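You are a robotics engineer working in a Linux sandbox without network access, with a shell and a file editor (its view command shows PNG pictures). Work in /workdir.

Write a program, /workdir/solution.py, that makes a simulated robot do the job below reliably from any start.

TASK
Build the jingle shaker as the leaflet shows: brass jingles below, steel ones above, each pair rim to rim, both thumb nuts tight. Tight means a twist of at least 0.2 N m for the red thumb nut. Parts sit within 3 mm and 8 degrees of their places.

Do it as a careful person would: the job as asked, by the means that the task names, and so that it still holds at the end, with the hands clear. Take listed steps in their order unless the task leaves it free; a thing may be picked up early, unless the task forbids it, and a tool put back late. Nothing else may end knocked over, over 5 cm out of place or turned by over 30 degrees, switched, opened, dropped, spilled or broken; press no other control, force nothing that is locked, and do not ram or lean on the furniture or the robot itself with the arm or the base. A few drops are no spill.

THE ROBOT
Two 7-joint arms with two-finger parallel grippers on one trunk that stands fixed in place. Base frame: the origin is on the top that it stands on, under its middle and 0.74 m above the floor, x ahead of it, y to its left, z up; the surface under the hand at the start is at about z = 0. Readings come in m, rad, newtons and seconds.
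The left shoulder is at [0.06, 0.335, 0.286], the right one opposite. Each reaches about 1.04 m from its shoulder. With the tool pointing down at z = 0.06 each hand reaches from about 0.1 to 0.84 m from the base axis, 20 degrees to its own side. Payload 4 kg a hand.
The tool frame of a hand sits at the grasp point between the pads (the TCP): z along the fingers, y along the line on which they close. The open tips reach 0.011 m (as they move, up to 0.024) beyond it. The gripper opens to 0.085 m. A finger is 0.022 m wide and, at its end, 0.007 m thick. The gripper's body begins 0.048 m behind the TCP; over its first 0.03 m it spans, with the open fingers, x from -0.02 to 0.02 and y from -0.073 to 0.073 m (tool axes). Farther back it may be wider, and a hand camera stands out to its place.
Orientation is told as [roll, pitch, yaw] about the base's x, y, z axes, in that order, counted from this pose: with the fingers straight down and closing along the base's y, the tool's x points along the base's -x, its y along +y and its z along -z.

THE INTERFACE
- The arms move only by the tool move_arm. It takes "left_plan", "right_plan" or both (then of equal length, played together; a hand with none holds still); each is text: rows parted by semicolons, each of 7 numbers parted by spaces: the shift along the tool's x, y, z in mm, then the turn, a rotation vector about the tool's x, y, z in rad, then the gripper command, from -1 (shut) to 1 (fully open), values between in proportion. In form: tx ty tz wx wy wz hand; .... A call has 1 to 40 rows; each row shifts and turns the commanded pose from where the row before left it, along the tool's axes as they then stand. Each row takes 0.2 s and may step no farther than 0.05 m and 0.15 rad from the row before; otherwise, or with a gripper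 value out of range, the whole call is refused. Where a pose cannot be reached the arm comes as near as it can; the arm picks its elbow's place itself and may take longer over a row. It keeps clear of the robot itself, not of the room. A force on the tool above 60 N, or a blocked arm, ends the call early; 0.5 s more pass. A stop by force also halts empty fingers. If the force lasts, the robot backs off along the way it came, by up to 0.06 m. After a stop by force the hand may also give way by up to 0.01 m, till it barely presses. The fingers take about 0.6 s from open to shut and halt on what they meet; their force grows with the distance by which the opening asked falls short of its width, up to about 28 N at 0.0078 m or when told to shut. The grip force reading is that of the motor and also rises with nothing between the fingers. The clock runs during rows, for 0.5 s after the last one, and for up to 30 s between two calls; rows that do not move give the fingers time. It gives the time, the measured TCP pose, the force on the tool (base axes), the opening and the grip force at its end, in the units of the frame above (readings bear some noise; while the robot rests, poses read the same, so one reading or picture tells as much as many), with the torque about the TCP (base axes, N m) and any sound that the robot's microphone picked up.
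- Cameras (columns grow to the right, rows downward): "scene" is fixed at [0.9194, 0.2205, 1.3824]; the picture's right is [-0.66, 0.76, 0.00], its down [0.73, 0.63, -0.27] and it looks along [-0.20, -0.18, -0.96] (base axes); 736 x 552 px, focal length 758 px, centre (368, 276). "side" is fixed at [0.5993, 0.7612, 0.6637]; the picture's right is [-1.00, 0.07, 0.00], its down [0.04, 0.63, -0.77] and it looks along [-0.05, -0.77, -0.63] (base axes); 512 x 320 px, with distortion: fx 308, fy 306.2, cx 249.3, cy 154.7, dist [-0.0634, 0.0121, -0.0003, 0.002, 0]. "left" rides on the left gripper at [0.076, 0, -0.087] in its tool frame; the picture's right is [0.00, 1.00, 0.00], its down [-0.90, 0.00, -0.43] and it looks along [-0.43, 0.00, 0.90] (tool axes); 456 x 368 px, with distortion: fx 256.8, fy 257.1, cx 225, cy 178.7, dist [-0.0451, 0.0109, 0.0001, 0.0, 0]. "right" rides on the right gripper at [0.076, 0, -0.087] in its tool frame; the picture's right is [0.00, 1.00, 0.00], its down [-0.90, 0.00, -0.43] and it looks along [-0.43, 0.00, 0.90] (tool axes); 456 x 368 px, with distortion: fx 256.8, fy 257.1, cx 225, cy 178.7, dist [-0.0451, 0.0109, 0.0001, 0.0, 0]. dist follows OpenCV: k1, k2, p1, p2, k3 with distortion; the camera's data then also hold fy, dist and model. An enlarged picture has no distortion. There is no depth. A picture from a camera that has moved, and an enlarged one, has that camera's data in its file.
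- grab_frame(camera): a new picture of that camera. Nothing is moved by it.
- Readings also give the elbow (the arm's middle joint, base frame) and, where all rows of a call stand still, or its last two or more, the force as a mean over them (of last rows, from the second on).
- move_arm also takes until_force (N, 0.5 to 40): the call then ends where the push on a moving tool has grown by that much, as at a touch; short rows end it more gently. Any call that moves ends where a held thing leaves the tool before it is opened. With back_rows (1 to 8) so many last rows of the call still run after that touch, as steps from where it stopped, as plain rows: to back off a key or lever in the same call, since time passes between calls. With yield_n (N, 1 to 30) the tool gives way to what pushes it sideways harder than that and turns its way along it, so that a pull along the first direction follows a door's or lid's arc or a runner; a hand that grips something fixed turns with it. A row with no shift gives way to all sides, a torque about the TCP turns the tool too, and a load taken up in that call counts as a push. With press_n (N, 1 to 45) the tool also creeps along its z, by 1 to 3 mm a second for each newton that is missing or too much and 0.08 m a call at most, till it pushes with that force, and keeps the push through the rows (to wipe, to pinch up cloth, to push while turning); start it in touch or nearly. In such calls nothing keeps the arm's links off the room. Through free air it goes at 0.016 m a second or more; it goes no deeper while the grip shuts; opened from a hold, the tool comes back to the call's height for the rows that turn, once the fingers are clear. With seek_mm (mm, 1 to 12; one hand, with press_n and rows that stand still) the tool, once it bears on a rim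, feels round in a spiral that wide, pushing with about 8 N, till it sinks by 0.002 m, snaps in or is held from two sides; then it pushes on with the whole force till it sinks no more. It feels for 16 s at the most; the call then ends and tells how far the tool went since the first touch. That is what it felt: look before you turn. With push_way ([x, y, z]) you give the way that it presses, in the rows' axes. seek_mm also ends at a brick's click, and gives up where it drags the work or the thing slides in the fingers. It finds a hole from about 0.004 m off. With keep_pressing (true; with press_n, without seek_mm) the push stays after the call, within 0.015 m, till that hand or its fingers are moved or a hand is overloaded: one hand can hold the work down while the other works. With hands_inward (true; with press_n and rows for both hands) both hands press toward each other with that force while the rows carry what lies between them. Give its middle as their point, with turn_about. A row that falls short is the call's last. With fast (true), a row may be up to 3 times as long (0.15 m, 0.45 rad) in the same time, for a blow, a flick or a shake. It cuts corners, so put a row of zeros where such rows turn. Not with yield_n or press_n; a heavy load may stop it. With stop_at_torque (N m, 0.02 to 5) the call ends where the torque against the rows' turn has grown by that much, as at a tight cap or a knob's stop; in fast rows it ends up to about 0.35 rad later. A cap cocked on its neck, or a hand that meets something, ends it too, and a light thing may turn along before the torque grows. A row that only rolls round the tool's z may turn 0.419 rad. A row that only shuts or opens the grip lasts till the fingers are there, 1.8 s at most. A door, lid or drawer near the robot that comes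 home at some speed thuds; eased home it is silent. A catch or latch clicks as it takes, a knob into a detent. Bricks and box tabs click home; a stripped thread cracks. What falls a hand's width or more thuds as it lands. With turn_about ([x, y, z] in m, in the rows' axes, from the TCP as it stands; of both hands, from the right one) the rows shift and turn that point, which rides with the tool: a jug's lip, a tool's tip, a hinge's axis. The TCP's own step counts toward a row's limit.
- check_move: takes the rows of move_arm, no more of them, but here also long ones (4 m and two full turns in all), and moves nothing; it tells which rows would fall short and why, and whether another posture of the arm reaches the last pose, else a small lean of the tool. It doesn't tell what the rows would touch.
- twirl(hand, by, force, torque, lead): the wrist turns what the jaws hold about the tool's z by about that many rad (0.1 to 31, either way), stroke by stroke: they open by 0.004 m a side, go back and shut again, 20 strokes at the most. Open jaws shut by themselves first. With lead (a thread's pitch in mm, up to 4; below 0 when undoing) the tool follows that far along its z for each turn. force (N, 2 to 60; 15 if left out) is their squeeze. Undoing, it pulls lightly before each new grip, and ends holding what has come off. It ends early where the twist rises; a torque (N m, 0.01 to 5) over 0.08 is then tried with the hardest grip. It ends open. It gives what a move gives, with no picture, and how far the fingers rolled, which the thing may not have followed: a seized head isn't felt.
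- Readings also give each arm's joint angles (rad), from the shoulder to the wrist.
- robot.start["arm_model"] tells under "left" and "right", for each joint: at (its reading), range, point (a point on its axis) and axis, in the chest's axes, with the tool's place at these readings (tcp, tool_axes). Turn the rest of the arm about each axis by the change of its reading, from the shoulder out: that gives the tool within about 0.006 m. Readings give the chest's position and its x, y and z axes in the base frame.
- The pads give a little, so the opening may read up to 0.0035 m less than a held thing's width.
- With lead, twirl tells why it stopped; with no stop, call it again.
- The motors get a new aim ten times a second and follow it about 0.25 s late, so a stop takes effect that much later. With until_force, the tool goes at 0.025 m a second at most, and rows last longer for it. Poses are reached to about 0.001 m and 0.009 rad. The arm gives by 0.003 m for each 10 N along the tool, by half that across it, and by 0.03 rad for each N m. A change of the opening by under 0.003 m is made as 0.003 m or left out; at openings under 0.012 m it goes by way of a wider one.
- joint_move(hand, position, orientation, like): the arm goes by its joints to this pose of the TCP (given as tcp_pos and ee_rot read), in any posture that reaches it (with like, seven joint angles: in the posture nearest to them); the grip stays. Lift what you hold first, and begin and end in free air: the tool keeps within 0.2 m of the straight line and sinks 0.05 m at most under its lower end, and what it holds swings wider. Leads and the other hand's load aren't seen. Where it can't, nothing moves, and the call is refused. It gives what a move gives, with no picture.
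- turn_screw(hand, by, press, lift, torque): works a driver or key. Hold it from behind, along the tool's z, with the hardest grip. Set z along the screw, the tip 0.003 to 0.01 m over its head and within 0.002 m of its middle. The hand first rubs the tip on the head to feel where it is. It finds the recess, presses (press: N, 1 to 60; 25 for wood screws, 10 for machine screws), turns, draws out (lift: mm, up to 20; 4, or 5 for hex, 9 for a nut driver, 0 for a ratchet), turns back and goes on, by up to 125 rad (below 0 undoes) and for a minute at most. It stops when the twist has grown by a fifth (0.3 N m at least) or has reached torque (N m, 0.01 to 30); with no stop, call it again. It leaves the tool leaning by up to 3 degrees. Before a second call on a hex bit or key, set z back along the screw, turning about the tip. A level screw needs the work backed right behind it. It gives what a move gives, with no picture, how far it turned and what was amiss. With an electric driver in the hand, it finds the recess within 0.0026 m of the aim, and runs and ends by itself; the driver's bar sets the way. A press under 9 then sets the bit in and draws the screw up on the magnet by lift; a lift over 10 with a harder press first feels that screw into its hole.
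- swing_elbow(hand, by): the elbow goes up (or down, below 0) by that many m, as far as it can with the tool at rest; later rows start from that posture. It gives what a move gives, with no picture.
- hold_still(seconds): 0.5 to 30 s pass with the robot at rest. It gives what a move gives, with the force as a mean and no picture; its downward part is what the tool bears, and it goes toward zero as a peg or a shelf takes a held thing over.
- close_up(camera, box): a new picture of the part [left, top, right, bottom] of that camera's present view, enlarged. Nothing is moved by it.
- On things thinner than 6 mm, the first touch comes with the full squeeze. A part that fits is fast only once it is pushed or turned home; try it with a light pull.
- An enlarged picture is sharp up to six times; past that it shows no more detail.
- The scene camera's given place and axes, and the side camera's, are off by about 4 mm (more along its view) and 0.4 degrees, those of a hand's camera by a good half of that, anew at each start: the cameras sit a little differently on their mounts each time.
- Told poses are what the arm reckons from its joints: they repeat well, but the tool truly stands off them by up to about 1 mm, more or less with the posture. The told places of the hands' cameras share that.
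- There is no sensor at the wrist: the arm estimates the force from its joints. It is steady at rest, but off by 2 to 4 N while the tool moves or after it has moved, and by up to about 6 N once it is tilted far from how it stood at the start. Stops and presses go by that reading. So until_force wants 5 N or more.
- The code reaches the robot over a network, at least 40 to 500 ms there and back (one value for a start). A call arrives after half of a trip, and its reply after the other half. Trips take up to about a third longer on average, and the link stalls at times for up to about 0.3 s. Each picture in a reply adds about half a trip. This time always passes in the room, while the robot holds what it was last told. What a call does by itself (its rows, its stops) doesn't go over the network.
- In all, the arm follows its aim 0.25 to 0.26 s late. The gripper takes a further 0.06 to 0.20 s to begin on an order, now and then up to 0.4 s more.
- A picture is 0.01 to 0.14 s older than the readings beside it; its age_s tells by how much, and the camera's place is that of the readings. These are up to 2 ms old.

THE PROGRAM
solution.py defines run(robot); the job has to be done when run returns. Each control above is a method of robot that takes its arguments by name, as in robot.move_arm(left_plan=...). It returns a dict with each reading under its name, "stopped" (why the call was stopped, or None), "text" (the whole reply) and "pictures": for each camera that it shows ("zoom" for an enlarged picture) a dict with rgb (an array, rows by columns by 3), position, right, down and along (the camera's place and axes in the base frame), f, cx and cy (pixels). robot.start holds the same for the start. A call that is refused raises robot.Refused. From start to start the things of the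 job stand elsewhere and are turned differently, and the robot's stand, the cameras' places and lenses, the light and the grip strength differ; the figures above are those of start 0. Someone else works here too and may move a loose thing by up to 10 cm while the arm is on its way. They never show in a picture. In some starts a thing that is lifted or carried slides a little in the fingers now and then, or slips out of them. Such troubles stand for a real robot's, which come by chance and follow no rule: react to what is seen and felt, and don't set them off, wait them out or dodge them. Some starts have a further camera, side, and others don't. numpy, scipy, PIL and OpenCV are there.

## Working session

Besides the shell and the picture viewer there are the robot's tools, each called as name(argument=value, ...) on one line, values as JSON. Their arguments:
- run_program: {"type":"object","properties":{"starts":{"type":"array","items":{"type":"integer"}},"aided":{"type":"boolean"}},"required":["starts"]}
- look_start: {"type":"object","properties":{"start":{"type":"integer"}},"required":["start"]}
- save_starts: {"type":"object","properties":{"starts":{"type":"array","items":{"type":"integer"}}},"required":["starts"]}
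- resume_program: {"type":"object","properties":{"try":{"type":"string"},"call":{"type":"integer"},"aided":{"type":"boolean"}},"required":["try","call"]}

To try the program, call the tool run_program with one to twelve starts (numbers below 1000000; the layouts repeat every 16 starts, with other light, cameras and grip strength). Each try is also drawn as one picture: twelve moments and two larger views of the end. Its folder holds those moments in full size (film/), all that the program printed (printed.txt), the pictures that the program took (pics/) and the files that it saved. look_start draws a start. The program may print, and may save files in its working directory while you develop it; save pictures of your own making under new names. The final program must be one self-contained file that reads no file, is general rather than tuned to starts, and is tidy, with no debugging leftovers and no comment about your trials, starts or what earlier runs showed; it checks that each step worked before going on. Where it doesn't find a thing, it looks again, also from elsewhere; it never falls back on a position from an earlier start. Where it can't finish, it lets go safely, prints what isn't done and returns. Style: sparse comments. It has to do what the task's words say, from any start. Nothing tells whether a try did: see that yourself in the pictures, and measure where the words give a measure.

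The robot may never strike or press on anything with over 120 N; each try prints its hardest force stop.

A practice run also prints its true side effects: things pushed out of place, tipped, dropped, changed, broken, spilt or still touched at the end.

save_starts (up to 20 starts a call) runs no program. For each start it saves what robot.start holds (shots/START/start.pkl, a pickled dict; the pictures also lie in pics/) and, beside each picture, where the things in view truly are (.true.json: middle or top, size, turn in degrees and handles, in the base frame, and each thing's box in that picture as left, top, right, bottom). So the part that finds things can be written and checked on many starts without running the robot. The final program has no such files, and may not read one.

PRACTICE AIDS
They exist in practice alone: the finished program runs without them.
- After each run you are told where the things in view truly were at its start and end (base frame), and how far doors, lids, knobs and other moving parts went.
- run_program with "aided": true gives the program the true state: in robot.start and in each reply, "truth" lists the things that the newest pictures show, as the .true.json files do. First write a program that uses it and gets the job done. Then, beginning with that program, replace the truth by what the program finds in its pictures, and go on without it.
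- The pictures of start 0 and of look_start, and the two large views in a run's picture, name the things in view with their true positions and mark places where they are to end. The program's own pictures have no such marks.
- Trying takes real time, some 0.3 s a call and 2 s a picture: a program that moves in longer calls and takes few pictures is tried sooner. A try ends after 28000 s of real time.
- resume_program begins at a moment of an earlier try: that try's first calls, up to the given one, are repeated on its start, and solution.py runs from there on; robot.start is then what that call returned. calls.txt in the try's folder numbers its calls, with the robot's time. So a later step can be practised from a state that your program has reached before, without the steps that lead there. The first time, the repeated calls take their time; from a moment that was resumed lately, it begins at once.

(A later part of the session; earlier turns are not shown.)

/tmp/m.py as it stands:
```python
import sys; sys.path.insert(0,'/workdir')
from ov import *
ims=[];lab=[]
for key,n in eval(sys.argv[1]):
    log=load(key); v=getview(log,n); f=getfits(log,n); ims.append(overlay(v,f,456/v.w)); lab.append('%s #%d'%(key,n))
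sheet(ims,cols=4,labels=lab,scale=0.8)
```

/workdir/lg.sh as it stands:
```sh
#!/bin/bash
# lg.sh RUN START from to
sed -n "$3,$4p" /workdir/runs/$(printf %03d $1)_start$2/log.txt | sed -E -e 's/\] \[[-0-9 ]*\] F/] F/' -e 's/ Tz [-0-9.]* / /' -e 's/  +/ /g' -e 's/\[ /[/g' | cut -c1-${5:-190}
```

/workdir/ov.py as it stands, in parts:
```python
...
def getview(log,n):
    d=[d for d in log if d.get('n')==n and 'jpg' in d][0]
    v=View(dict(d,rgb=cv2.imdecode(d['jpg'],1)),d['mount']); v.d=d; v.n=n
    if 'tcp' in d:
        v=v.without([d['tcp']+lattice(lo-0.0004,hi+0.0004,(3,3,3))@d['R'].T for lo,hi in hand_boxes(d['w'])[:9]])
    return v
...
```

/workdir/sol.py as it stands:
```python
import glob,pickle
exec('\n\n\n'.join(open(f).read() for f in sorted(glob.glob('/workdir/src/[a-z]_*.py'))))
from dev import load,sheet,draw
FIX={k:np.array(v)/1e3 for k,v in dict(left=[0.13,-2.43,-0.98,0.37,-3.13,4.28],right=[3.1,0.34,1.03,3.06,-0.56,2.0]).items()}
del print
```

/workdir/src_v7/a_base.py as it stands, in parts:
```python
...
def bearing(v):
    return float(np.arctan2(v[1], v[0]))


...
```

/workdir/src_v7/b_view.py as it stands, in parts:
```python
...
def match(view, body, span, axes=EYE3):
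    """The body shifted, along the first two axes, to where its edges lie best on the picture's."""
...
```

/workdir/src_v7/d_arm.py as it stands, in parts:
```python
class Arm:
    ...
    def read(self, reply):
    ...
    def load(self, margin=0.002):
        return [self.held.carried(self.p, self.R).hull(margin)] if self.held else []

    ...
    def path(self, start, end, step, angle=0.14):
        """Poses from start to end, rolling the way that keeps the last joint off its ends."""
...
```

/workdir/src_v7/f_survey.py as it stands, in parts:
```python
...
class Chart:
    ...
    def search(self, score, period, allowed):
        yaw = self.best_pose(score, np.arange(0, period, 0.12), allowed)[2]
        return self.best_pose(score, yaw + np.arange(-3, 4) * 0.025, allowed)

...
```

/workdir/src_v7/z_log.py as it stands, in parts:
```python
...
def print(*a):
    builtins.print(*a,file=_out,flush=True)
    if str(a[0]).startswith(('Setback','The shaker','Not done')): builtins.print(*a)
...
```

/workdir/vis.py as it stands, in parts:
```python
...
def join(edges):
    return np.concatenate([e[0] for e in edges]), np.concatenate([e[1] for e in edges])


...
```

```bash
cd /workdir && n=$(grep -n "before pick #180" runs/028_start2/log.txt | tail -1 | cut -d: -f1); ./lg.sh 28 2 $((n-4)) $((n+10)) 170;  n=$(grep -n "before pick #183" runs/028_start2/log.txt | tail -1 | cut -d: -f1); ./lg.sh 28 2 $((n+1)) $((n+9)) 170; python ov.py 28.2 "[179,180,192]" 3 0.9
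cat > /tmp/pin.py <<'EOF'
import glob,re
for d in sorted(glob.glob('runs/02*_start*')):
    L=open(d+'/log.txt').read().split('\n')
    for i,l in enumerate(L):
        if 'before pick' in l and ' dome ' in l:
            z=float(re.search(r'\[([^]]*)\]',l).group(1).split()[2])
            if z<14:
                seg=[]
                for x in L[i+1:i+14]:
                    if not re.match(r'\s+[lr] ',x): end=x; break
                    seg.append(x)
                f=lambda x:(round(1000*float(re.search(r'\[([^]]*)\]',x).group(1).split()[2]),1),float(re.search(r'F \[([^]]*)\]',x).group(1).split()[2]),*re.search(r' w (\S+) (\S+)',x).groups())
                print(d[5:],z,l.split()[-1],seg[0].split()[0] if seg else '',' '.join('%s/%s/%s/%s'%f(x) for x in seg[-5:]),end[:34])
EOF
python /tmp/pin.py
```

```text
 l 1143.9 [0.5089 0.1564 0.2448] e [-0.4 0.8 0. ] F [1.5 0.2 0.8] w 0.0564 0.1 q [0.6 0.4 0.3 1.7 -0.1 1. -0.4] ed 34 gap 148 
 l 1146.1 [0.5367 -0.0335 0.1403] e [-0.7 -0.2 -1. ] F [0. 1.1 -2. ] w 0.0564 0.0 q [0.9 0.7 0.3 1.5 -0. 0.8 -0.7] ed 46 gap 120 
 l 1150.9 [0.5366 -0.0335 0.0654] e [-0.8 -0.2 -0.1] F [1.1 1.2 0.1] w 0.0564 0.1 q [0.9 0.8 0.3 1.5 -0. 0.6 -0.7] ed 50 gap 110 
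 l 1152.3 [0.5368 -0.0335 0.0658] e [-0.6 -0.2 0.3] F [1.2 1.1 0.1] w 0.0564 0.1 q [0.9 0.8 0.3 1.5 -0. 0.6 -0.7] ed 50 gap 110 
 FIT before pick #180 dome steel score 0.83 [532.2 -34.3 1.3] d [-1.2 -1. -0.3] tilt 0.1 
 l 1154.6 [0.5358 -0.0344 0.0388] e [-0.3 -0.1 0.1] F [1. 0.7 -1.1] w 0.0564 0.1 q [0.9 0.9 0.3 1.5 -0. 0.5 -0.7] ed 51 gap 105 
 l 1156.3 [0.5357 -0.0342 0.0389] e [-0.3 0.1 0.2] F [1.1 0.6 -0.8] w 0.0476 0.0 q [0.9 0.9 0.3 1.5 -0. 0.5 -0.7] ed 50 gap 106 
 l 1157.7 [0.5356 -0.0337 0.0278] e [-0.5 0.6 0.1] F [0.6 0.4 -1.4] w 0.0476 0.1 q [0.9 0.9 0.3 1.6 -0. 0.5 -0.7] ed 51 gap 103 
 l 1159.1 [0.5357 -0.0341 0.028 ] e [-0.4 0.2 0.3] F [1.1 0.1 -1.5] w 0.0476 0.0 q [0.9 0.9 0.3 1.6 -0. 0.5 -0.7] ed 51 gap 103 
 l 1161.1 [0.5362 -0.0346 0.0238] e [0.1 -0.3 3.1] F [-0.6 0.7 3.6] w 0.0476 0.3 q [0.9 0.9 0.3 1.6 -0. 0.5 -0.7] ed 51 gap 102 
 l 1162.6 [0.5362 -0.0346 0.0238] e [0.1 -0.3 1. ] F [0.6 -0.1 0.8] w 0.0476 0.1 q [0.9 0.9 0.3 1.6 -0. 0.5 -0.7] ed 51 gap 102 
 l 1164.4 [0.5368 -0.0347 0.0256] e [0.7 -0.4 2.8] F [1. 0.4 3.7] w 0.0404 2.5 q [0.9 0.9 0.3 1.6 -0. 0.5 -0.7] ed 51 gap 103 
 l 1166.5 [0.5359 -0.0348 0.0323] e [-0.2 -0.5 0.6] F [1.9 1.3 -1.9] w 0.0428 0.0 q [0.9 0.9 0.3 1.6 -0. 0.5 -0.7] ed 52 gap 104 
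Setback: the fingers slid over the dome
 l 1170.8 [0.5357 -0.0343 0.142 ] e [-0.4 -0. 0.8] F [0.5 0.9 -0.6] w 0.0428 0.1 q [0.9 0.7 0.3 1.5 -0. 0.8 -0.7] ed 46 gap 120 
 l 1217.5 [0.5352 -0.0344 0.0387] e [-0.5 0.4 -0. ] F [0.9 -0.3 0.6] w 0.0556 0.0 q [0.9 0.9 0.3 1.6 -0. 0.5 -0.7] ed 50 gap 105 
 l 1219.2 [0.5354 -0.0345 0.0388] e [-0.2 0.2 0.1] F [0.9 -0.3 0.5] w 0.0476 0.2 q [0.9 0.9 0.3 1.6 -0. 0.5 -0.7] ed 51 gap 105 
 l 1220.7 [0.5356 -0.0345 0.028 ] e [-0.1 0.3 0.3] F [0.8 -1.1 0.6] w 0.0476 0.0 q [0.9 0.9 0.3 1.6 -0. 0.5 -0.7] ed 51 gap 103 
 l 1222.8 [0.5357 -0.0348 0.0238] e [-0. -0. 3.1] F [-0.1 1.3 5.6] w 0.048 0.3 q [0.9 0.9 0.3 1.6 -0. 0.5 -0.7] ed 51 gap 102 
 l 1224.3 [0.5357 -0.0347 0.0239] e [-0. 0.1 1.1] F [0.7 1. 2.8] w 0.0476 0.0 q [0.9 0.9 0.3 1.6 -0. 0.5 -0.7] ed 51 gap 102 
 l 1226.5 [0.5364 -0.0351 0.0256] e [0.7 -0.3 2.8] F [1.2 1.3 4.7] w 0.0412 2.7 q [0.9 0.9 0.3 1.6 -0. 0.5 -0.7] ed 52 gap 102 
 l 1228.7 [0.5352 -0.035 0.0315] e [-0.5 -0.2 -0.2] F [0.1 0.5 -0.2] w 0.04 0.1 q [0.9 0.9 0.3 1.6 -0. 0.5 -0.7] ed 51 gap 104 
Setback: the fingers slid over the dome
 l 1232.9 [0.5356 -0.0344 0.1414] e [-0.1 0.4 -0.1] F [2.3 -0.4 -2.1] w 0.04 0.2 q [0.9 0.7 0.3 1.5 -0. 0.8 -0.7] ed 46 gap 120 Traceback (most recent call last):
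  File "/tmp/pin.py", line 3, in <module>
    L=open(d+'/log.txt').read().split('\n')
      ~~~~^^^^^^^^^^^^^^
FileNotFoundError: [Errno 2] No such file or directory: 'runs/020_start3/log.txt'
```

View /tmp/a.png

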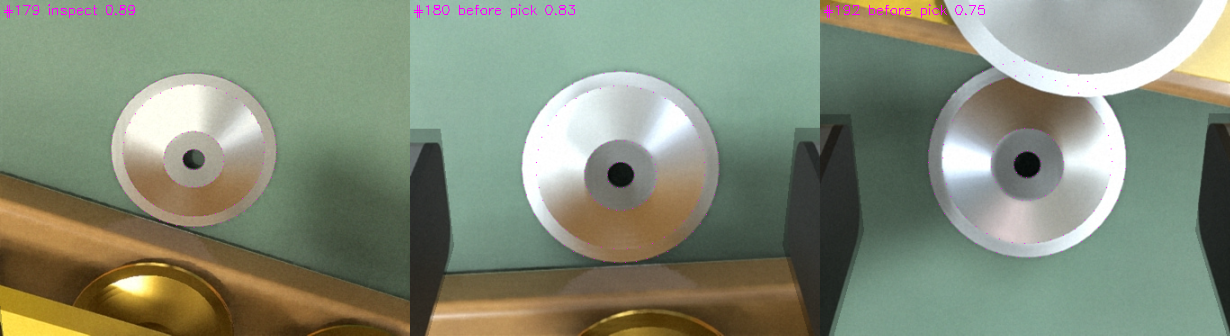

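```bash
cd /workdir && sed -i "s#    L=open(d+'/log.txt').read().split('\\\\n')#    try: L=open(d+'/log.txt').read().split('\\\\n')\n    except: continue#" /tmp/pin.py && sed -i "s#runs/02\*_start\*#runs/0[12]*_start*#" /tmp/pin.py && python /tmp/pin.py | sed -e 's/_start/./' -e 's/Setback: the fingers//' | cut -c1-170; cat src/a_base.py | sed -n 1,85p | grep -A6 -E "def (tip_reach|over|tool)"
```

```text
022.0 7.9 17.4 r 55.3/-0.5/0.0557/0.0 26.4/2.8/0.056/0.7 33.1/12.3/0.0/18.3  did not close
022.0 7.6 15.8 r 57.6/0.2/0.0563/0.2 28.4/1.3/0.0563/0.0 33.7/6.5/0.0/17.8  did not close
022.0 6.3 11.8 r 58.3/0.4/0.0563/0.1 28.1/0.1/0.0563/0.0 33.2/5.2/0.0/18.0  did not close
022.0 6.2 11.7 r 58.3/-0.2/0.0563/0.1 28.1/0.0/0.0563/0.1 28.9/1.7/0.0/16.3  did not close
022.0 6.9 15.1 r 54.9/0.6/0.0563/0.1 25.6/0.7/0.0563/0.1 37.8/14.5/0.0185/26.2 Setback: the right arm did not get
022.0 6.6 13.4 r 57.4/1.5/0.0563/0.0 27.3/0.9/0.0563/0.0 34.1/7.4/0.0/17.9  did not close
022.0 6.6 13.0 r 57.4/0.3/0.0563/0.1 27.7/1.0/0.0563/0.1 34.0/7.3/0.0/17.7  did not close
022.8 6.7 13.7 l 55.8/-0.1/0.0569/0.0 24.4/0.1/0.0569/0.0 33.6/11.5/0.0051/27.4  did not close
024.0 9.6 0.4 r 37.1/0.4/0.0476/0.1 32.0/4.8/0.0476/0.7 32.0/3.2/0.0476/0.5 32.8/4.5/0.0428/1.7 41.0/-2.2/0.0417/0.2  slid over the
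024.0 9.9 0.2 r 47.4/0.8/0.0476/0.1 36.4/1.1/0.0476/0.1 31.9/3.8/0.0476/0.6 32.0/2.4/0.0476/0.1 32.8/2.4/0.0431/0.1 Setback: stopped in row 3 (right h
024.0 9.7 0.4 r 36.7/1.8/0.0479/0.1 31.9/5.5/0.0484/0.6 31.9/4.3/0.0484/0.1 33.0/4.0/0.0423/4.7 41.0/-1.0/0.0403/0.0  slid over the
024.0 9.6 0.1 r 36.3/0.4/0.0473/0.0 36.6/-1.0/0.0473/0.0 32.0/5.4/0.0476/1.5 32.0/3.8/0.0476/0.8 33.5/0.5/0.0412/0.7 Setback: stopped in row 3 (right h
024.0 10.0 0.3 r 31.8/3.5/0.0473/0.2 31.8/2.0/0.0473/0.2 32.6/3.8/0.0423/5.1 40.9/-0.7/0.0423/4.6 61.1/1.1/0.0423/4.7   travel right [ 0.5206 -0.0482  0
024.0 1.6 0.3 l 23.5/6.7/0.0479/0.3 23.5/4.9/0.0479/0.4 24.2/5.4/0.0423/4.1 31.7/1.0/0.0423/4.0 51.3/0.0/0.0423/3.5   travel left [ 0.4934 -0.0025  0.
024.1 0.7 1.0 r 38.6/1.3/0.0481/0.1 27.7/1.5/0.0481/0.0 23.8/5.8/0.0483/0.7 23.9/4.1/0.0481/0.1 24.8/2.1/0.0429/2.5 Setback: stopped in row 3 (right h
024.1 1.3 0.4 l 23.4/4.8/0.0473/0.0 23.4/3.6/0.0473/0.6 24.0/4.5/0.0429/3.5 32.2/0.3/0.0429/3.3 52.4/-0.3/0.0429/3.0   travel left [0.569  0.0407 0.152
024.1 1.2 0.4 l 23.5/4.4/0.0481/0.6 23.5/3.4/0.0481/0.4 23.9/5.1/0.0429/3.9 32.2/0.2/0.0429/3.3 52.1/0.2/0.0429/3.6   travel left [0.569  0.0407 0.152
024.1 1.0 1.0 r 38.8/-0.1/0.0473/0.0 28.2/-0.6/0.0473/0.1 24.0/5.2/0.0475/0.1 24.1/2.6/0.0475/0.5 26.7/1.6/0.0421/0.2 Setback: stopped in row 3 (right h
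024.1 0.9 0.9 r 24.1/7.1/0.0475/0.7 24.1/4.6/0.0473/0.3 24.8/5.5/0.0429/3.4 31.0/-1.0/0.0429/3.2 51.9/-0.2/0.0429/3.3   travel right [ 0.4758 -0.0266  0
024.1 10.8 25.8 r 56.2/0.6/0.0564/0.1 26.2/1.8/0.0564/0.2 26.5/1.9/0.044/35.4 46.4/1.8/0.044/36.2   travel right [0.4605 0.0055 0.13
024.12 9.5 0.3 r 32.4/5.7/0.0479/0.3 32.5/3.8/0.0479/0.7 33.5/5.1/0.0422/7.9 41.2/-0.6/0.0419/6.8 61.7/-1.5/0.0419/6.9   elbow 0.0719 [ 0.6006 -0.4203  0
024.2 1.5 0.3 l 23.9/4.6/0.0484/0.9 23.9/2.2/0.048/0.1 24.7/2.8/0.0428/1.5 32.2/-0.8/0.0428/1.9 52.5/-0.9/0.0428/2.3   travel left [ 0.476  -0.1362  0.
024.2 1.7 0.1 l 24.1/4.5/0.0476/0.5 24.2/1.2/0.0476/0.2 24.8/1.2/0.0428/1.6 31.8/-2.0/0.0428/2.7 52.2/-0.5/0.0428/2.3   travel left [ 0.476  -0.1362  0.
024.2 9.9 0.1 r 32.8/6.8/0.0476/0.7 32.9/4.0/0.0472/0.0 33.5/5.4/0.0424/6.8 40.9/0.3/0.0424/6.4 60.6/-0.1/0.0424/6.4   travel right [ 0.4775 -0.0604  0
024.2 1.7 0.3 l 24.0/2.4/0.0476/0.3 24.1/-0.7/0.0476/0.7 24.8/0.6/0.0424/3.1 32.4/-1.1/0.0428/2.2 52.9/-2.0/0.0428/1.7   travel left [ 0.4665 -0.0499  0.
024.3 1.3 0.1 r 23.4/8.7/0.0484/1.0 23.4/4.6/0.0484/1.1 24.5/6.7/0.0429/3.7 31.3/0.6/0.0429/3.1 51.7/1.7/0.0429/3.9   elbow 0.0713 [ 0.474  -0.1437  0
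024.5 1.4 0.2 r 23.8/7.8/0.048/0.7 23.9/4.2/0.0476/0.1 24.6/5.5/0.0428/5.3 31.4/-1.6/0.0424/5.0 51.5/-1.4/0.0424/5.7   travel right [ 0.5123 -0.1649  0
028.10 1.7 1.0 r 28.3/-1.0/0.0473/0.0 23.0/3.5/0.0476/1.5 23.0/2.1/0.0476/1.0 24.5/3.9/0.0415/1.6 28.9/-0.9/0.0403/0.0 Setback: stopped in row 4 (right h
028.10 1.5 0.8 r 23.0/5.7/0.0476/0.5 23.0/3.9/0.0476/0.2 23.8/4.4/0.0423/2.9 32.1/-0.8/0.0423/3.3 52.3/-1.6/0.0423/2.4   travel right [0.4012 0.0267 0.15
028.2 1.3 0.1 l 28.0/-1.5/0.0476/0.0 23.8/3.6/0.0476/0.3 23.8/0.8/0.0476/0.1 25.6/3.7/0.0404/2.5 32.3/-1.9/0.0428/0.0  slid over the
028.2 1.3 0.1 l 28.0/0.6/0.0476/0.0 23.8/5.6/0.048/0.3 23.9/2.8/0.0476/0.0 25.6/4.7/0.0412/2.7 31.5/-0.2/0.04/0.1  slid over the
028.2 1.3 0.1 l 28.1/-0.5/0.048/0.1 23.8/5.4/0.048/0.6 23.8/2.7/0.048/0.6 27.8/7.4/0.0332/3.3 31.8/-1.0/0.0416/0.1  slid over the
028.2 1.6 0.1 l 27.4/-0.9/0.0476/0.1 23.9/3.9/0.0476/0.8 24.0/1.0/0.0476/0.5 25.4/3.1/0.0408/3.0 31.7/-1.3/0.0428/0.1  slid over the
028.2 1.6 0.7 l 39.7/0.1/0.0568/0.1 39.4/-0.6/0.0476/0.0 35.1/11.2/0.0484/2.5 Setback: the left arm did not get 
028.2 1.6 0.2 l 27.1/0.7/0.0476/0.0 23.8/5.9/0.048/0.5 23.8/4.6/0.048/0.5 25.1/5.0/0.042/1.2 31.1/0.1/0.0412/0.0  slid over the
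028.5 12.0 28.6 r 56.6/-1.4/0.0564/0.0 26.3/0.2/0.0564/0.0 26.5/0.4/0.0439/22.7 46.5/-3.0/0.0439/22.4   travel right [ 0.4494 -0.1698  0
028.6 11.1 26.2 l 58.8/1.8/0.0564/0.0 27.6/1.3/0.0564/0.0 28.0/1.5/0.0439/24.3 48.4/-1.3/0.0439/23.7   travel left [ 0.3507 -0.1172  0.
028.7 1.4 0.1 l 27.9/-0.5/0.0474/0.1 27.9/-0.5/0.0474/0.1 23.8/4.9/0.0477/1.0 23.8/1.9/0.0477/0.2 24.3/-1.0/0.0429/2.2 Setback: stopped in row 3 (left ha
028.7 1.3 0.3 l 28.0/-0.5/0.0474/0.0 23.8/5.6/0.0477/0.3 23.8/2.8/0.0474/0.0 25.3/3.6/0.0411/1.8 32.1/-1.5/0.0403/0.1  slid over the
028.7 1.4 0.4 l 23.6/6.3/0.0477/0.1 23.7/3.8/0.0477/0.1 24.6/4.3/0.0429/2.8 31.9/-1.4/0.0425/2.0 52.1/-2.0/0.0429/2.9   elbow 0.0713 [ 0.4436 -0.0779  0
def over(value, limit, scale):
    """A penalty that grows as a value passes its limit."""
    return (np.maximum(value - limit, 0) / scale) ** 2


def turn(v):
    return Rotation.from_rotvec(v).as_matrix()
--
def tool(yaw, pitch=0.0):
    """A hand's axes; a positive pitch raises its camera."""
    return turn(UP * yaw) @ turn(Y * pitch) @ DOWN


def yaw_and_lean(R):
    lean = swing(-UP, R[:, 2])
--
def tip_reach(width):
    """How far the fingertips stand beyond the TCP."""
    return float(np.sqrt(0.0572 ** 2 - (width / 2 - 0.0053) ** 2) - 0.033)
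```

```bash
cd /workdir && n=$(grep -n "DROP spacer" runs/028_start4/log.txt | tail -1 | cut -d: -f1); ./lg.sh 28 4 $n 3000 130 | grep -E "DROP|FIT|way|relay|Setback|loose" | head -24; echo; n=$(grep -n "DROP rail" runs/028_start7/log.txt | tail -1 | cut -d: -f1); ./lg.sh 28 7 $n 3000 130 | grep -E "DROP|FIT|way|relay|Setback|NOTE" | head -24; echo;  n=$(grep -n "DROP" runs/028_start8/log.txt | tail -1 | cut -d: -f1); ./lg.sh 28 8 $n 3000 130 | grep -E "DROP|FIT|way|relay|Setback|NOTE" | head -60
```

```text
NOTE DROP spacer [-6.1 3.4 66. ]
Setback: dropped on purpose
loose green 0.98 (0.538 0.365); black 0.68 (0.380 0.177); black 0.64 (0.410 -0.128); black 0.66 (0.383 0.222); black 0.50 (0.633 -
 FIT sight_frame #205 frame None score 0.83 [515.4 -85.7 -0. ] d [-0.1 -0.1 -0. ] tilt 0.0 yaw 2.75
 FIT seat #206 spacer black score 0.13 [409.9 -89.9 79.9] d [2.5 1. -0.1] tilt 0.6 
 FIT sight_frame #207 frame None score 0.88 [515.3 -85.7 -0. ] d [-0.1 -0. -0. ] tilt 0.0 yaw 2.55
 FIT seat #208 spacer black score 0.15 [409.3 -87.9 81.5] d [1.9 3.3 1.5] tilt 2.7 
 FIT inspect #209 spacer black score 0.26 [527.6 -91.1 83.7] d [-7. 1.8 12.1] tilt 69.1 
 FIT inspect #210 spacer black score 0.00 [487.4 -86.9 80. ] d [0. 0. 0.] tilt 0.0 
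 FIT inspect #211 spacer black score 0.23 [451.8 -94.2 75.8] d [9.8 -12.2 8.7] tilt 89.5 
 FIT inspect #212 spacer black score 0.45 [399.1 -135.9 5.7] d [-11.5 4.6 -15. ] tilt 87.0 
 FIT inspect #213 spacer black score 0.29 [384.6 186.1 36.7] d [9.3 0.4 7.8] tilt 46.5 
 FIT inspect #214 spacer black score 0.17 [384.9 218.7 31. ] d [4.5 -14.1 3.4] tilt 54.0 
loose green 0.98 (0.538 0.365); black 0.68 (0.383 0.175); black 0.64 (0.383 0.222); black 0.63 (0.408 -0.128); black 0.54 (0.630 -
 FIT inspect #216 spacer black score 0.44 [612.7 -125.6 13.5] d [-17.9 4.9 -7. ] tilt 87.4 
 FIT inspect #217 spacer black score 0.45 [401.7 -135.6 8.5] d [-6.4 4.9 -12.2] tilt 87.2 
 FIT inspect #218 spacer black score 0.37 [458.3 -136.9 17.2] d [0.3 6.1 -3.1] tilt 88.9 
 FIT inspect #219 spacer black score 0.44 [363.7 178.7 19.2] d [-6.6 3.9 -5.2] tilt 70.4 
 FIT inspect #220 spacer black score 0.23 [381.9 222.4 23.6] d [-4.7 -4.6 -7.9] tilt 27.8 
 FIT inspect #221 spacer black score 0.40 [414.3 -134.8 10. ] d [-16.4 5.7 -10.7] tilt 87.0 
 FIT inspect #222 spacer black score 0.45 [760.9 -349.1 9.1] d [8. 0.7 -8.9] tilt 98.9 
 FIT inspect #223 spacer black score 0.32 [263.9 -232.8 20.6] d [-13.9 14.8 -2.9] tilt 74.6 
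loose green 0.95 (0.518 0.357); green 0.98 (0.538 0.365); green 0.74 (0.595 0.365); black 0.44 (0.385 0.282); black 0.34 (0.385 0.
 FIT inspect #233 spacer black score 0.37 [475.8 -132. 18.3] d [2.7 3.5 -2.4] tilt 86.8 

NOTE DROP rail [-48. 39.1 108.3]
Setback: dropped on purpose
 FIT sight_frame #126 frame None score 0.75 [489.4 -13.9 -0. ] d [0. -0.1 -0. ] tilt 0.0 yaw -69.79
 FIT seat #127 rail yellow score 0.51 [490.9 -11.1 51.7] d [1.5 2.7 -2.3] tilt 2.2 yaw -69.31
 FIT sight_frame #128 frame None score 0.78 [489.5 -13.8 -0. ] d [0.1 0.2 -0. ] tilt 0.0 yaw -70.02
 FIT seat #129 rail yellow score 0.35 [488. -14.1 54.6] d [-2. -0.5 0.6] tilt 7.0 yaw -69.70
 FIT inspect #130 rail yellow score 0.81 [518.3 46.9 17.5] d [-2.8 -0.8 -7.4] tilt 13.5 yaw 112.22
way 7.1962 left [-0.029 0. 0.0087] 2.9716
 FIT before pick #131 rail yellow score 0.77 [517.4 47.8 15.9] d [-0.5 0.9 -1.7] tilt 8.3 yaw 112.44
Setback: the fingers met something beside the rail
 FIT inspect #133 rail yellow score 0.81 [518.1 47.1 17.5] d [-3. -0.7 -7.3] tilt 13.7 yaw 112.25
way 9.5129 left [-0.0302 0. 0.0188] 2.9716
 FIT before pick #134 rail yellow score 0.80 [517.3 47.4 15.7] d [0. 0.6 -1.9] tilt 3.7 yaw 112.39
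Setback: the fingers met something beside the rail
 FIT inspect #136 rail yellow score 0.81 [518.2 47.1 17.7] d [-3. -0.7 -7.2] tilt 13.5 yaw 112.24
way 11.6115 left [-0.029 0. 0.0087] 2.9716
relay 11.7261 0.1972 left [0.03 0. 0.0137] 0.0 [0.4125 -0.11 0.01 ] [0. 0. 1.]
 FIT before pick #137 rail yellow score 0.80 [517.1 48. 16.3] d [-0.2 1.2 -1.5] tilt 3.0 yaw 112.44
Setback: the fingers met something beside the rail
 FIT inspect #139 rail yellow score 0.82 [518.1 47.1 17.5] d [-3.1 -0.7 -7.3] tilt 13.8 yaw 112.25
way 11.841 left [0.03 0. 0.0137] 0.0
relay 11.8179 0.1972 left [0.03 0. 0.0137] 0.0 [0.4125 -0.11 0.01 ] [0. 0. 1.]
 FIT before pick #140 rail yellow score 0.81 [517.4 47.4 17.2] d [0.3 0.7 -0.5] tilt 2.0 yaw 112.44
Setback: the fingers met something beside the rail

NOTE DROP cup [-17.2 -5. 98. ]
Setback: dropped on purpose
 FIT sight_frame #53 frame None score 0.83 [492.1 -16.2 -0. ] d [0.2 -0.2 0. ] tilt 0.0 yaw -15.26
 FIT seat #54 cup brass score 0.15 [492. -14.1 23.8] d [-0.3 2.3 0.4] tilt 5.7 
 FIT sight_frame #55 frame None score 0.85 [492.2 -16.3 -0. ] d [0.1 -0.1 0. ] tilt 0.0 yaw -15.32
 FIT seat #56 cup brass score 0.14 [492.8 -13.4 23.3] d [0.6 2.8 -0.1] tilt 1.4 
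 FIT inspect #57 dome brass score 0.22 [527.2 -23.8 55.9] d [7.6 -1.7 36.6] tilt 48.3 
 FIT inspect #58 dome brass score 0.80 [467.2 -11.8 23.2] d [2.3 -3. 4.5] tilt 9.4 
 FIT before pick #59 dome brass score 0.75 [467. -12.2 22.8] d [-0.2 -0.4 -0.3] tilt 8.9 
Setback: the fingers did not close on the dome
 FIT inspect #61 dome brass score 0.24 [526.5 -26.3 53. ] d [7. -4.2 33.6] tilt 49.5 
 FIT inspect #62 dome brass score 0.76 [469.9 -7.9 22.5] d [5. 0.9 3.9] tilt 9.4 
 FIT before pick #63 dome brass score 0.81 [468.6 -8.4 23. ] d [-1.3 -0.5 0.5] tilt 8.4 
Setback: the fingers did not close on the dome
 FIT inspect #65 dome brass score 0.18 [525.6 -22.8 52.1] d [5.6 -0.4 32.9] tilt 45.0 
 FIT inspect #66 dome brass score 0.79 [470.6 -12.5 23.1] d [5.7 -3.8 4.4] tilt 8.9 
 FIT before pick #67 dome brass score 0.81 [469.2 -13. 22.6] d [-1.4 -0.5 -0.4] tilt 9.0 
Setback: stopped in row 3 (left hand): the held thing left the tool; the commanded pose is now the measured one
 FIT inspect #69 dome brass score 0.17 [527.1 -20.7 53.2] d [7.2 1.7 34. ] tilt 44.8 
 FIT inspect #70 dome brass score 0.73 [472.3 -20.6 23.2] d [7.4 -11.9 4.6] tilt 8.1 
 FIT before pick #71 dome brass score 0.83 [470.9 -21.6 22.7] d [-1.4 -1. -0.5] tilt 8.5 
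Setback: the fingers did not close on the dome
 FIT inspect #73 dome brass score 0.17 [507.8 -32.3 51.8] d [4.9 -2.1 32.7] tilt 42.7 
 FIT inspect #74 cup brass score 0.63 [450.4 -37.2 22.9] d [2.4 -18.5 -0.5] tilt 7.9 
way 1.6133 left [0. 0. 0.0169] 2.9716
 FIT before pick #75 cup brass score 0.68 [449. -37.9 22.2] d [-1.4 -0.6 -0.7] tilt 8.9 
 FIT sight_frame #76 frame None score 0.85 [474.8 -26.3 -0. ] d [-0.2 -1.3 -0. ] tilt 0.0 yaw -13.99
 FIT hold #77 cup brass score 0.66 [449.2 -18.7 128.9] d [0.7 0.2 -0.2] tilt 0.6 
 FIT post #78 frame None score 0.86 [474.9 -26.3 0. ] d [-0.1 -1.3 0. ] tilt 0.0 yaw -14.00
 FIT hold #79 cup brass score 0.62 [474.1 -26.4 86.7] d [-0.4 0.4 0.2] tilt 0.5 
 FIT seat #80 cup brass score 0.62 [474.3 -25. 19.3] d [-0.5 1.4 -4.1] tilt 0.3 
 FIT sight_frame #81 frame None score 0.81 [474.3 -26.3 0. ] d [-0.5 0. -0. ] tilt 0.0 yaw -13.99
 FIT seat #82 cup brass score 0.63 [474.2 -25.1 19. ] d [-0.1 1.2 -4.4] tilt 0.4 
Setback: the cup is not in its place
 FIT sight_frame #84 frame None score 0.82 [474.5 -26.4 -0. ] d [0.1 -0.1 -0. ] tilt 0.0 yaw -13.99
 FIT seat #85 cup brass score 0.69 [474.4 -25.6 19.4] d [0. 0.8 -4. ] tilt 0.6 
 FIT sight_frame #86 frame None score 0.81 [474.6 -26.4 -0. ] d [0.1 0. 0. ] tilt 0.0 yaw -13.95
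 FIT seat #87 cup brass score 0.60 [474.5 -25.3 19.1] d [-0.1 1.1 -4.3] tilt 0.4 
 FIT inspect #88 dome brass score 0.32 [499.5 -17.3 50.9] d [-3.2 17.6 30.9] tilt 70.0 
 FIT inspect #89 dome brass score 0.27 [442. -5.6 47.4] d [-3.6 13.3 27.6] tilt 65.0 
 FIT inspect #90 dome brass score 0.30 [571.8 -52.7 45.2] d [16.5 -7.8 25.3] tilt 67.4 
 FIT inspect #91 dome brass score 0.31 [410.9 3.1 44.6] d [19.6 10.1 24.9] tilt 63.4 
 FIT inspect #92 dome brass score 0.79 [631.6 -352.7 20.4] d [1.6 -0.2 2.5] tilt 0.3 
 FIT inspect #93 cup brass score 0.86 [706.8 -349.9 27.1] d [1.8 0.2 4.4] tilt 1.0 
way 1.8389 right [0. 0. 0.0169] 2.9716
 FIT before pick #94 cup brass score 0.90 [706.7 -349.9 27.1] d [-0.1 -0.1 -0. ] tilt 0.6 
 FIT sight_frame #95 frame None score 0.82 [475.7 -26. -0. ] d [1.1 0.4 0. ] tilt 0.0 yaw -14.09
 FIT hold #96 cup brass score 0.83 [449. -34. 130.2] d [0.9 0.5 0.6] tilt 0.6 
 FIT post #97 frame None score 0.82 [475.8 -26.2 0. ] d [1.2 0.2 0. ] tilt 0.0 yaw -14.02
 FIT hold #98 cup brass score 0.83 [475.2 -26.7 86.3] d [-0.2 -0.4 -0.1] tilt 0.4 
 FIT seat #99 cup brass score 0.79 [475.2 -26.2 29. ] d [-0.6 -0. 5.6] tilt 0.5 
 FIT sight_frame #100 frame None score 0.82 [475.7 -26.3 0. ] d [-0.1 -0.1 0. ] tilt 0.0 yaw -14.02
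 FIT seat #101 cup brass score 0.76 [475.1 -26.3 28.4] d [-0.6 -0.1 5. ] tilt 0.9 
Setback: the cup is not in its place
```

```bash
cd /workdir && python /tmp/m.py "[('28.7',130),('28.7',131),('28.8',58),('28.8',59),('28.8',70),('28.8',74),('28.8',77),('28.4',204)]"; n=$(grep -n "before pick #131" runs/028_start7/log.txt | tail -1 | cut -d: -f1); ./lg.sh 28 7 $((n+1)) $((n+3)) 150;  n=$(grep -n "before pick #140" runs/028_start7/log.txt | tail -1 | cut -d: -f1); ./lg.sh 28 7 $((n+1)) $((n+3)) 150;  n=$(grep -n "before pick #59" runs/028_start8/log.txt | tail -1 | cut -d: -f1); ./lg.sh 28 8 $((n+1)) $((n+4)) 150
```

```text
 l 958.7 [0.5299 0.0222 0.0597] e [0.2 -0.9 0.6] F [-1. 0.5 0.4] w 0.0462 0.0 q [0.5 0.8 0. 1.4 -0.3 0.9 0.9] ed 2 gap 109 
 l 961.3 [0.5305 0.0223 0.0365] e [0.8 -0.8 7.4] F [-2.2 2.1 11.8] w 0.0474 3.1 q [0.5 0.9 0. 1.4 -0.3 0.8 0.9] ed 3 gap 108 
Setback: the fingers met something beside the rail
 l 1165.9 [0.5048 0.0749 0.0634] e [-1.1 -0.2 -0.3] F [-0.6 -1.3 -1.1] w 0.0462 0.1 q [0.4 0.8 -0.1 1.6 0.1 0.8 0.6] ed 28 gap 114 
 l 1168.3 [0.5085 0.0752 0.0394] e [2.6 0.1 5.7] F [0.4 0.6 1.7] w 0.0462 0.1 q [0.4 0.8 -0.1 1.6 0.1 0.8 0.6] ed 27 gap 112 stopped in row 7 (left ha
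Setback: the fingers met something beside the rail
 r 238.2 [0.465 -0.014 0.0747] e [0.6 -0. -0.3] F [-1.5 2.5 2.4] w 0.0566 0.0 q [0.7 0.7 0.1 1.8 -0.1 0.5 -0.5] ed 6 gap 94 
 r 240.3 [0.4655 -0.014 0.0453] e [1.1 -0. 0.3] F [0.1 2.9 3.4] w 0.0566 0.5 q [0.7 0.7 0.1 1.8 -0.1 0.4 -0.5] ed 6 gap 90 
 r 242.4 [0.4653 -0.0124 0.0506] e [0.9 1.6 5.6] F [-2.1 1.7 10.3] w 0.0 20.1 q [0.7 0.7 0.1 1.8 -0.1 0.4 -0.5] ed 5 gap 91 
Setback: the fingers did not close on the dome
```

View /tmp/a.png

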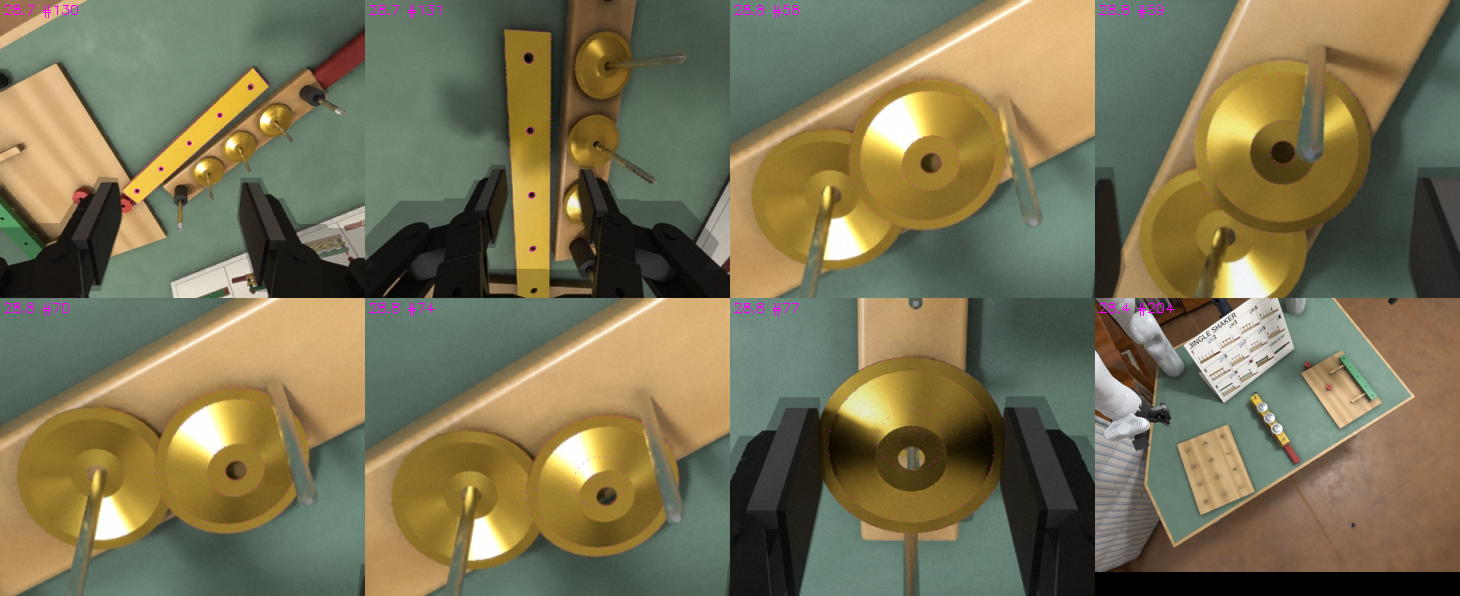

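```bash
cd /workdir && cat > /tmp/pin2.py <<'EOF'
import glob,re,sys,os; sys.path.insert(0,'/workdir')
from ov import *
for d in sorted(glob.glob('runs/02[4-9]*_start*')):
    L=open(d+'/log.txt').read().split('\n'); log=None; r=os.path.basename(d); key='%d.%s'%(int(r[:3]),r[9:])
    for i,l in enumerate(L):
        if 'before pick' in l and ' dome ' in l:
            z=float(re.search(r'\[([^]]*)\]',l).group(1).split()[2])
            if z<14 and float(l.split()[-1])<3:
                log=log or load(key); n=int(re.search(r'#(\d+)',l).group(1)); R=getview(log,n).d['R']
                seg=[]
                for x in L[i+1:i+14]:
                    if not re.match(r'\s+[lr] ',x): end=x; break
                    seg.append(x)
                k=[j for j,x in enumerate(seg) if float(re.search(r' w (\S+)',x).group(1))<0.045]
                if not k: continue
                out=[]
                for x in seg[k[0]-3:k[0]+1]:
                    v=[np.array(t.split(),float) for t in re.findall(r'\[([^]]*)\]',x)[:4]]
                    out.append(round(float(np.cross(v[2],R[:,1])[2]),1))
                x=seg[k[0]-1]; v=[np.array(t.split(),float) for t in re.findall(r'\[([^]]*)\]',x)[:4]]
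                print(key,seg[0].split()[0],out,'e tool',np.round(v[1]@R,1),'yaw %.0f'%np.degrees(bearing(R[:,0])),'FAIL' if 'Setback' in end else 'ok')
EOF
python /tmp/pin2.py; grep -n -E " (1152\.3|1143\.9|1146\.1) " runs/028_start2/calls.txt; ls runs/028_start2 | grep state_1[34]
```

```text
24.0 r [2.1, -0.1, -0.1, -0.1] e tool [ 0.6 -0.7 -0.9] yaw -15 FAIL
24.0 r [1.9, 0.1, 0.1, 2.6] e tool [-0.2  0.3 -1.2] yaw 30 FAIL
24.0 r [-2.4, -0.1, -0.1, -1.6] e tool [ 0.1 -0.7 -1. ] yaw -15 FAIL
24.0 r [1.9, 0.0, 0.0, 0.5] e tool [ 0.2  0.2 -1. ] yaw 105 FAIL
24.0 r [1.0, 0.0, 0.0, 0.0] e tool [ 0.4 -0.5 -0.9] yaw -90 ok
24.0 l [3.6, 1.9, 1.7, 0.0] e tool [ 1.3 -0.8 -0.7] yaw -75 ok
24.1 r [-1.9, 0.3, 0.5, 1.9] e tool [-0.1  0.7 -1.2] yaw 105 FAIL
24.1 l [-4.2, -4.2, -4.2, -0.0] e tool [ 0.8 -0.9 -0.8] yaw -45 ok
24.1 l [-3.5, -2.1, -2.1, 0.0] e tool [ 0.6 -0.1 -0.9] yaw -45 ok
24.1 r [0.3, 2.3, 2.3, 9.7] e tool [-0.1 -0.  -1.2] yaw 105 FAIL
24.1 r [-2.7, 0.4, 0.0, 1.9] e tool [ 0.   0.8 -1. ] yaw 105 ok
24.12 r [-0.0, -0.0, -0.0, -0.0] e tool [ 0.4  0.1 -1. ] yaw 30 ok
24.2 l [2.0, 2.0, 1.0, 0.0] e tool [-0.1  0.3 -1.1] yaw -0 ok
24.2 l [2.0, 1.5, -0.1, 2.1] e tool [ 0.6  0.3 -1. ] yaw -15 ok
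24.2 r [-4.2, -1.4, 0.0, 2.1] e tool [ 0.3  0.4 -1.1] yaw 45 ok
24.2 l [-1.4, 0.0, -1.4, 0.0] e tool [-0.3  0.5 -1.2] yaw 45 ok
24.3 r [1.7, -0.2, -0.2, 0.4] e tool [ 1.1  0.2 -0.7] yaw 75 ok
24.5 r [-4.1, -1.9, -1.9, -0.0] e tool [ 0.3  0.6 -1.1] yaw 75 ok
28.10 r [-0.3, 1.9, 1.9, -2.2] e tool [ 0.9 -0.3 -0.8] yaw 15 FAIL
28.10 r [2.6, 0.7, 0.7, 0.7] e tool [ 0.5 -0.5 -0.9] yaw 15 ok
28.2 l [-0.0, -0.0, -0.0, 2.0] e tool [ 0.4  0.3 -0.9] yaw 0 FAIL
28.2 l [-2.0, 0.0, -0.0, 2.0] e tool [ 0.3 -0.1 -1.1] yaw 0 FAIL
28.2 l [2.0, 2.0, 0.0, 0.0] e tool [-0.1 -0.1 -1.1] yaw 0 FAIL
28.2 l [-4.0, 0.0, 0.0, 2.0] e tool [ 0.1  0.2 -1.1] yaw -0 FAIL
28.2 l [-2.0, 0.0, 0.0, 8.0] e tool [ 0.5  0.3 -0.9] yaw -0 FAIL
28.7 l [4.0, 2.0, 2.0, -0.0] e tool [ 0.7 -0.5 -0.8] yaw 0 FAIL
28.7 l [-2.0, -0.2, -0.2, 3.0] e tool [-0.   0.2 -1.1] yaw 30 FAIL
28.7 l [0.0, -1.4, -1.4, -1.4] e tool [ 0.4 -0.1 -1. ] yaw -135 ok
649:649 1143.9 s move_arm
650:650 1146.1 s move_arm
652:652 1152.3 s move_arm
state_13_981.pkl
state_14_1023.pkl
```

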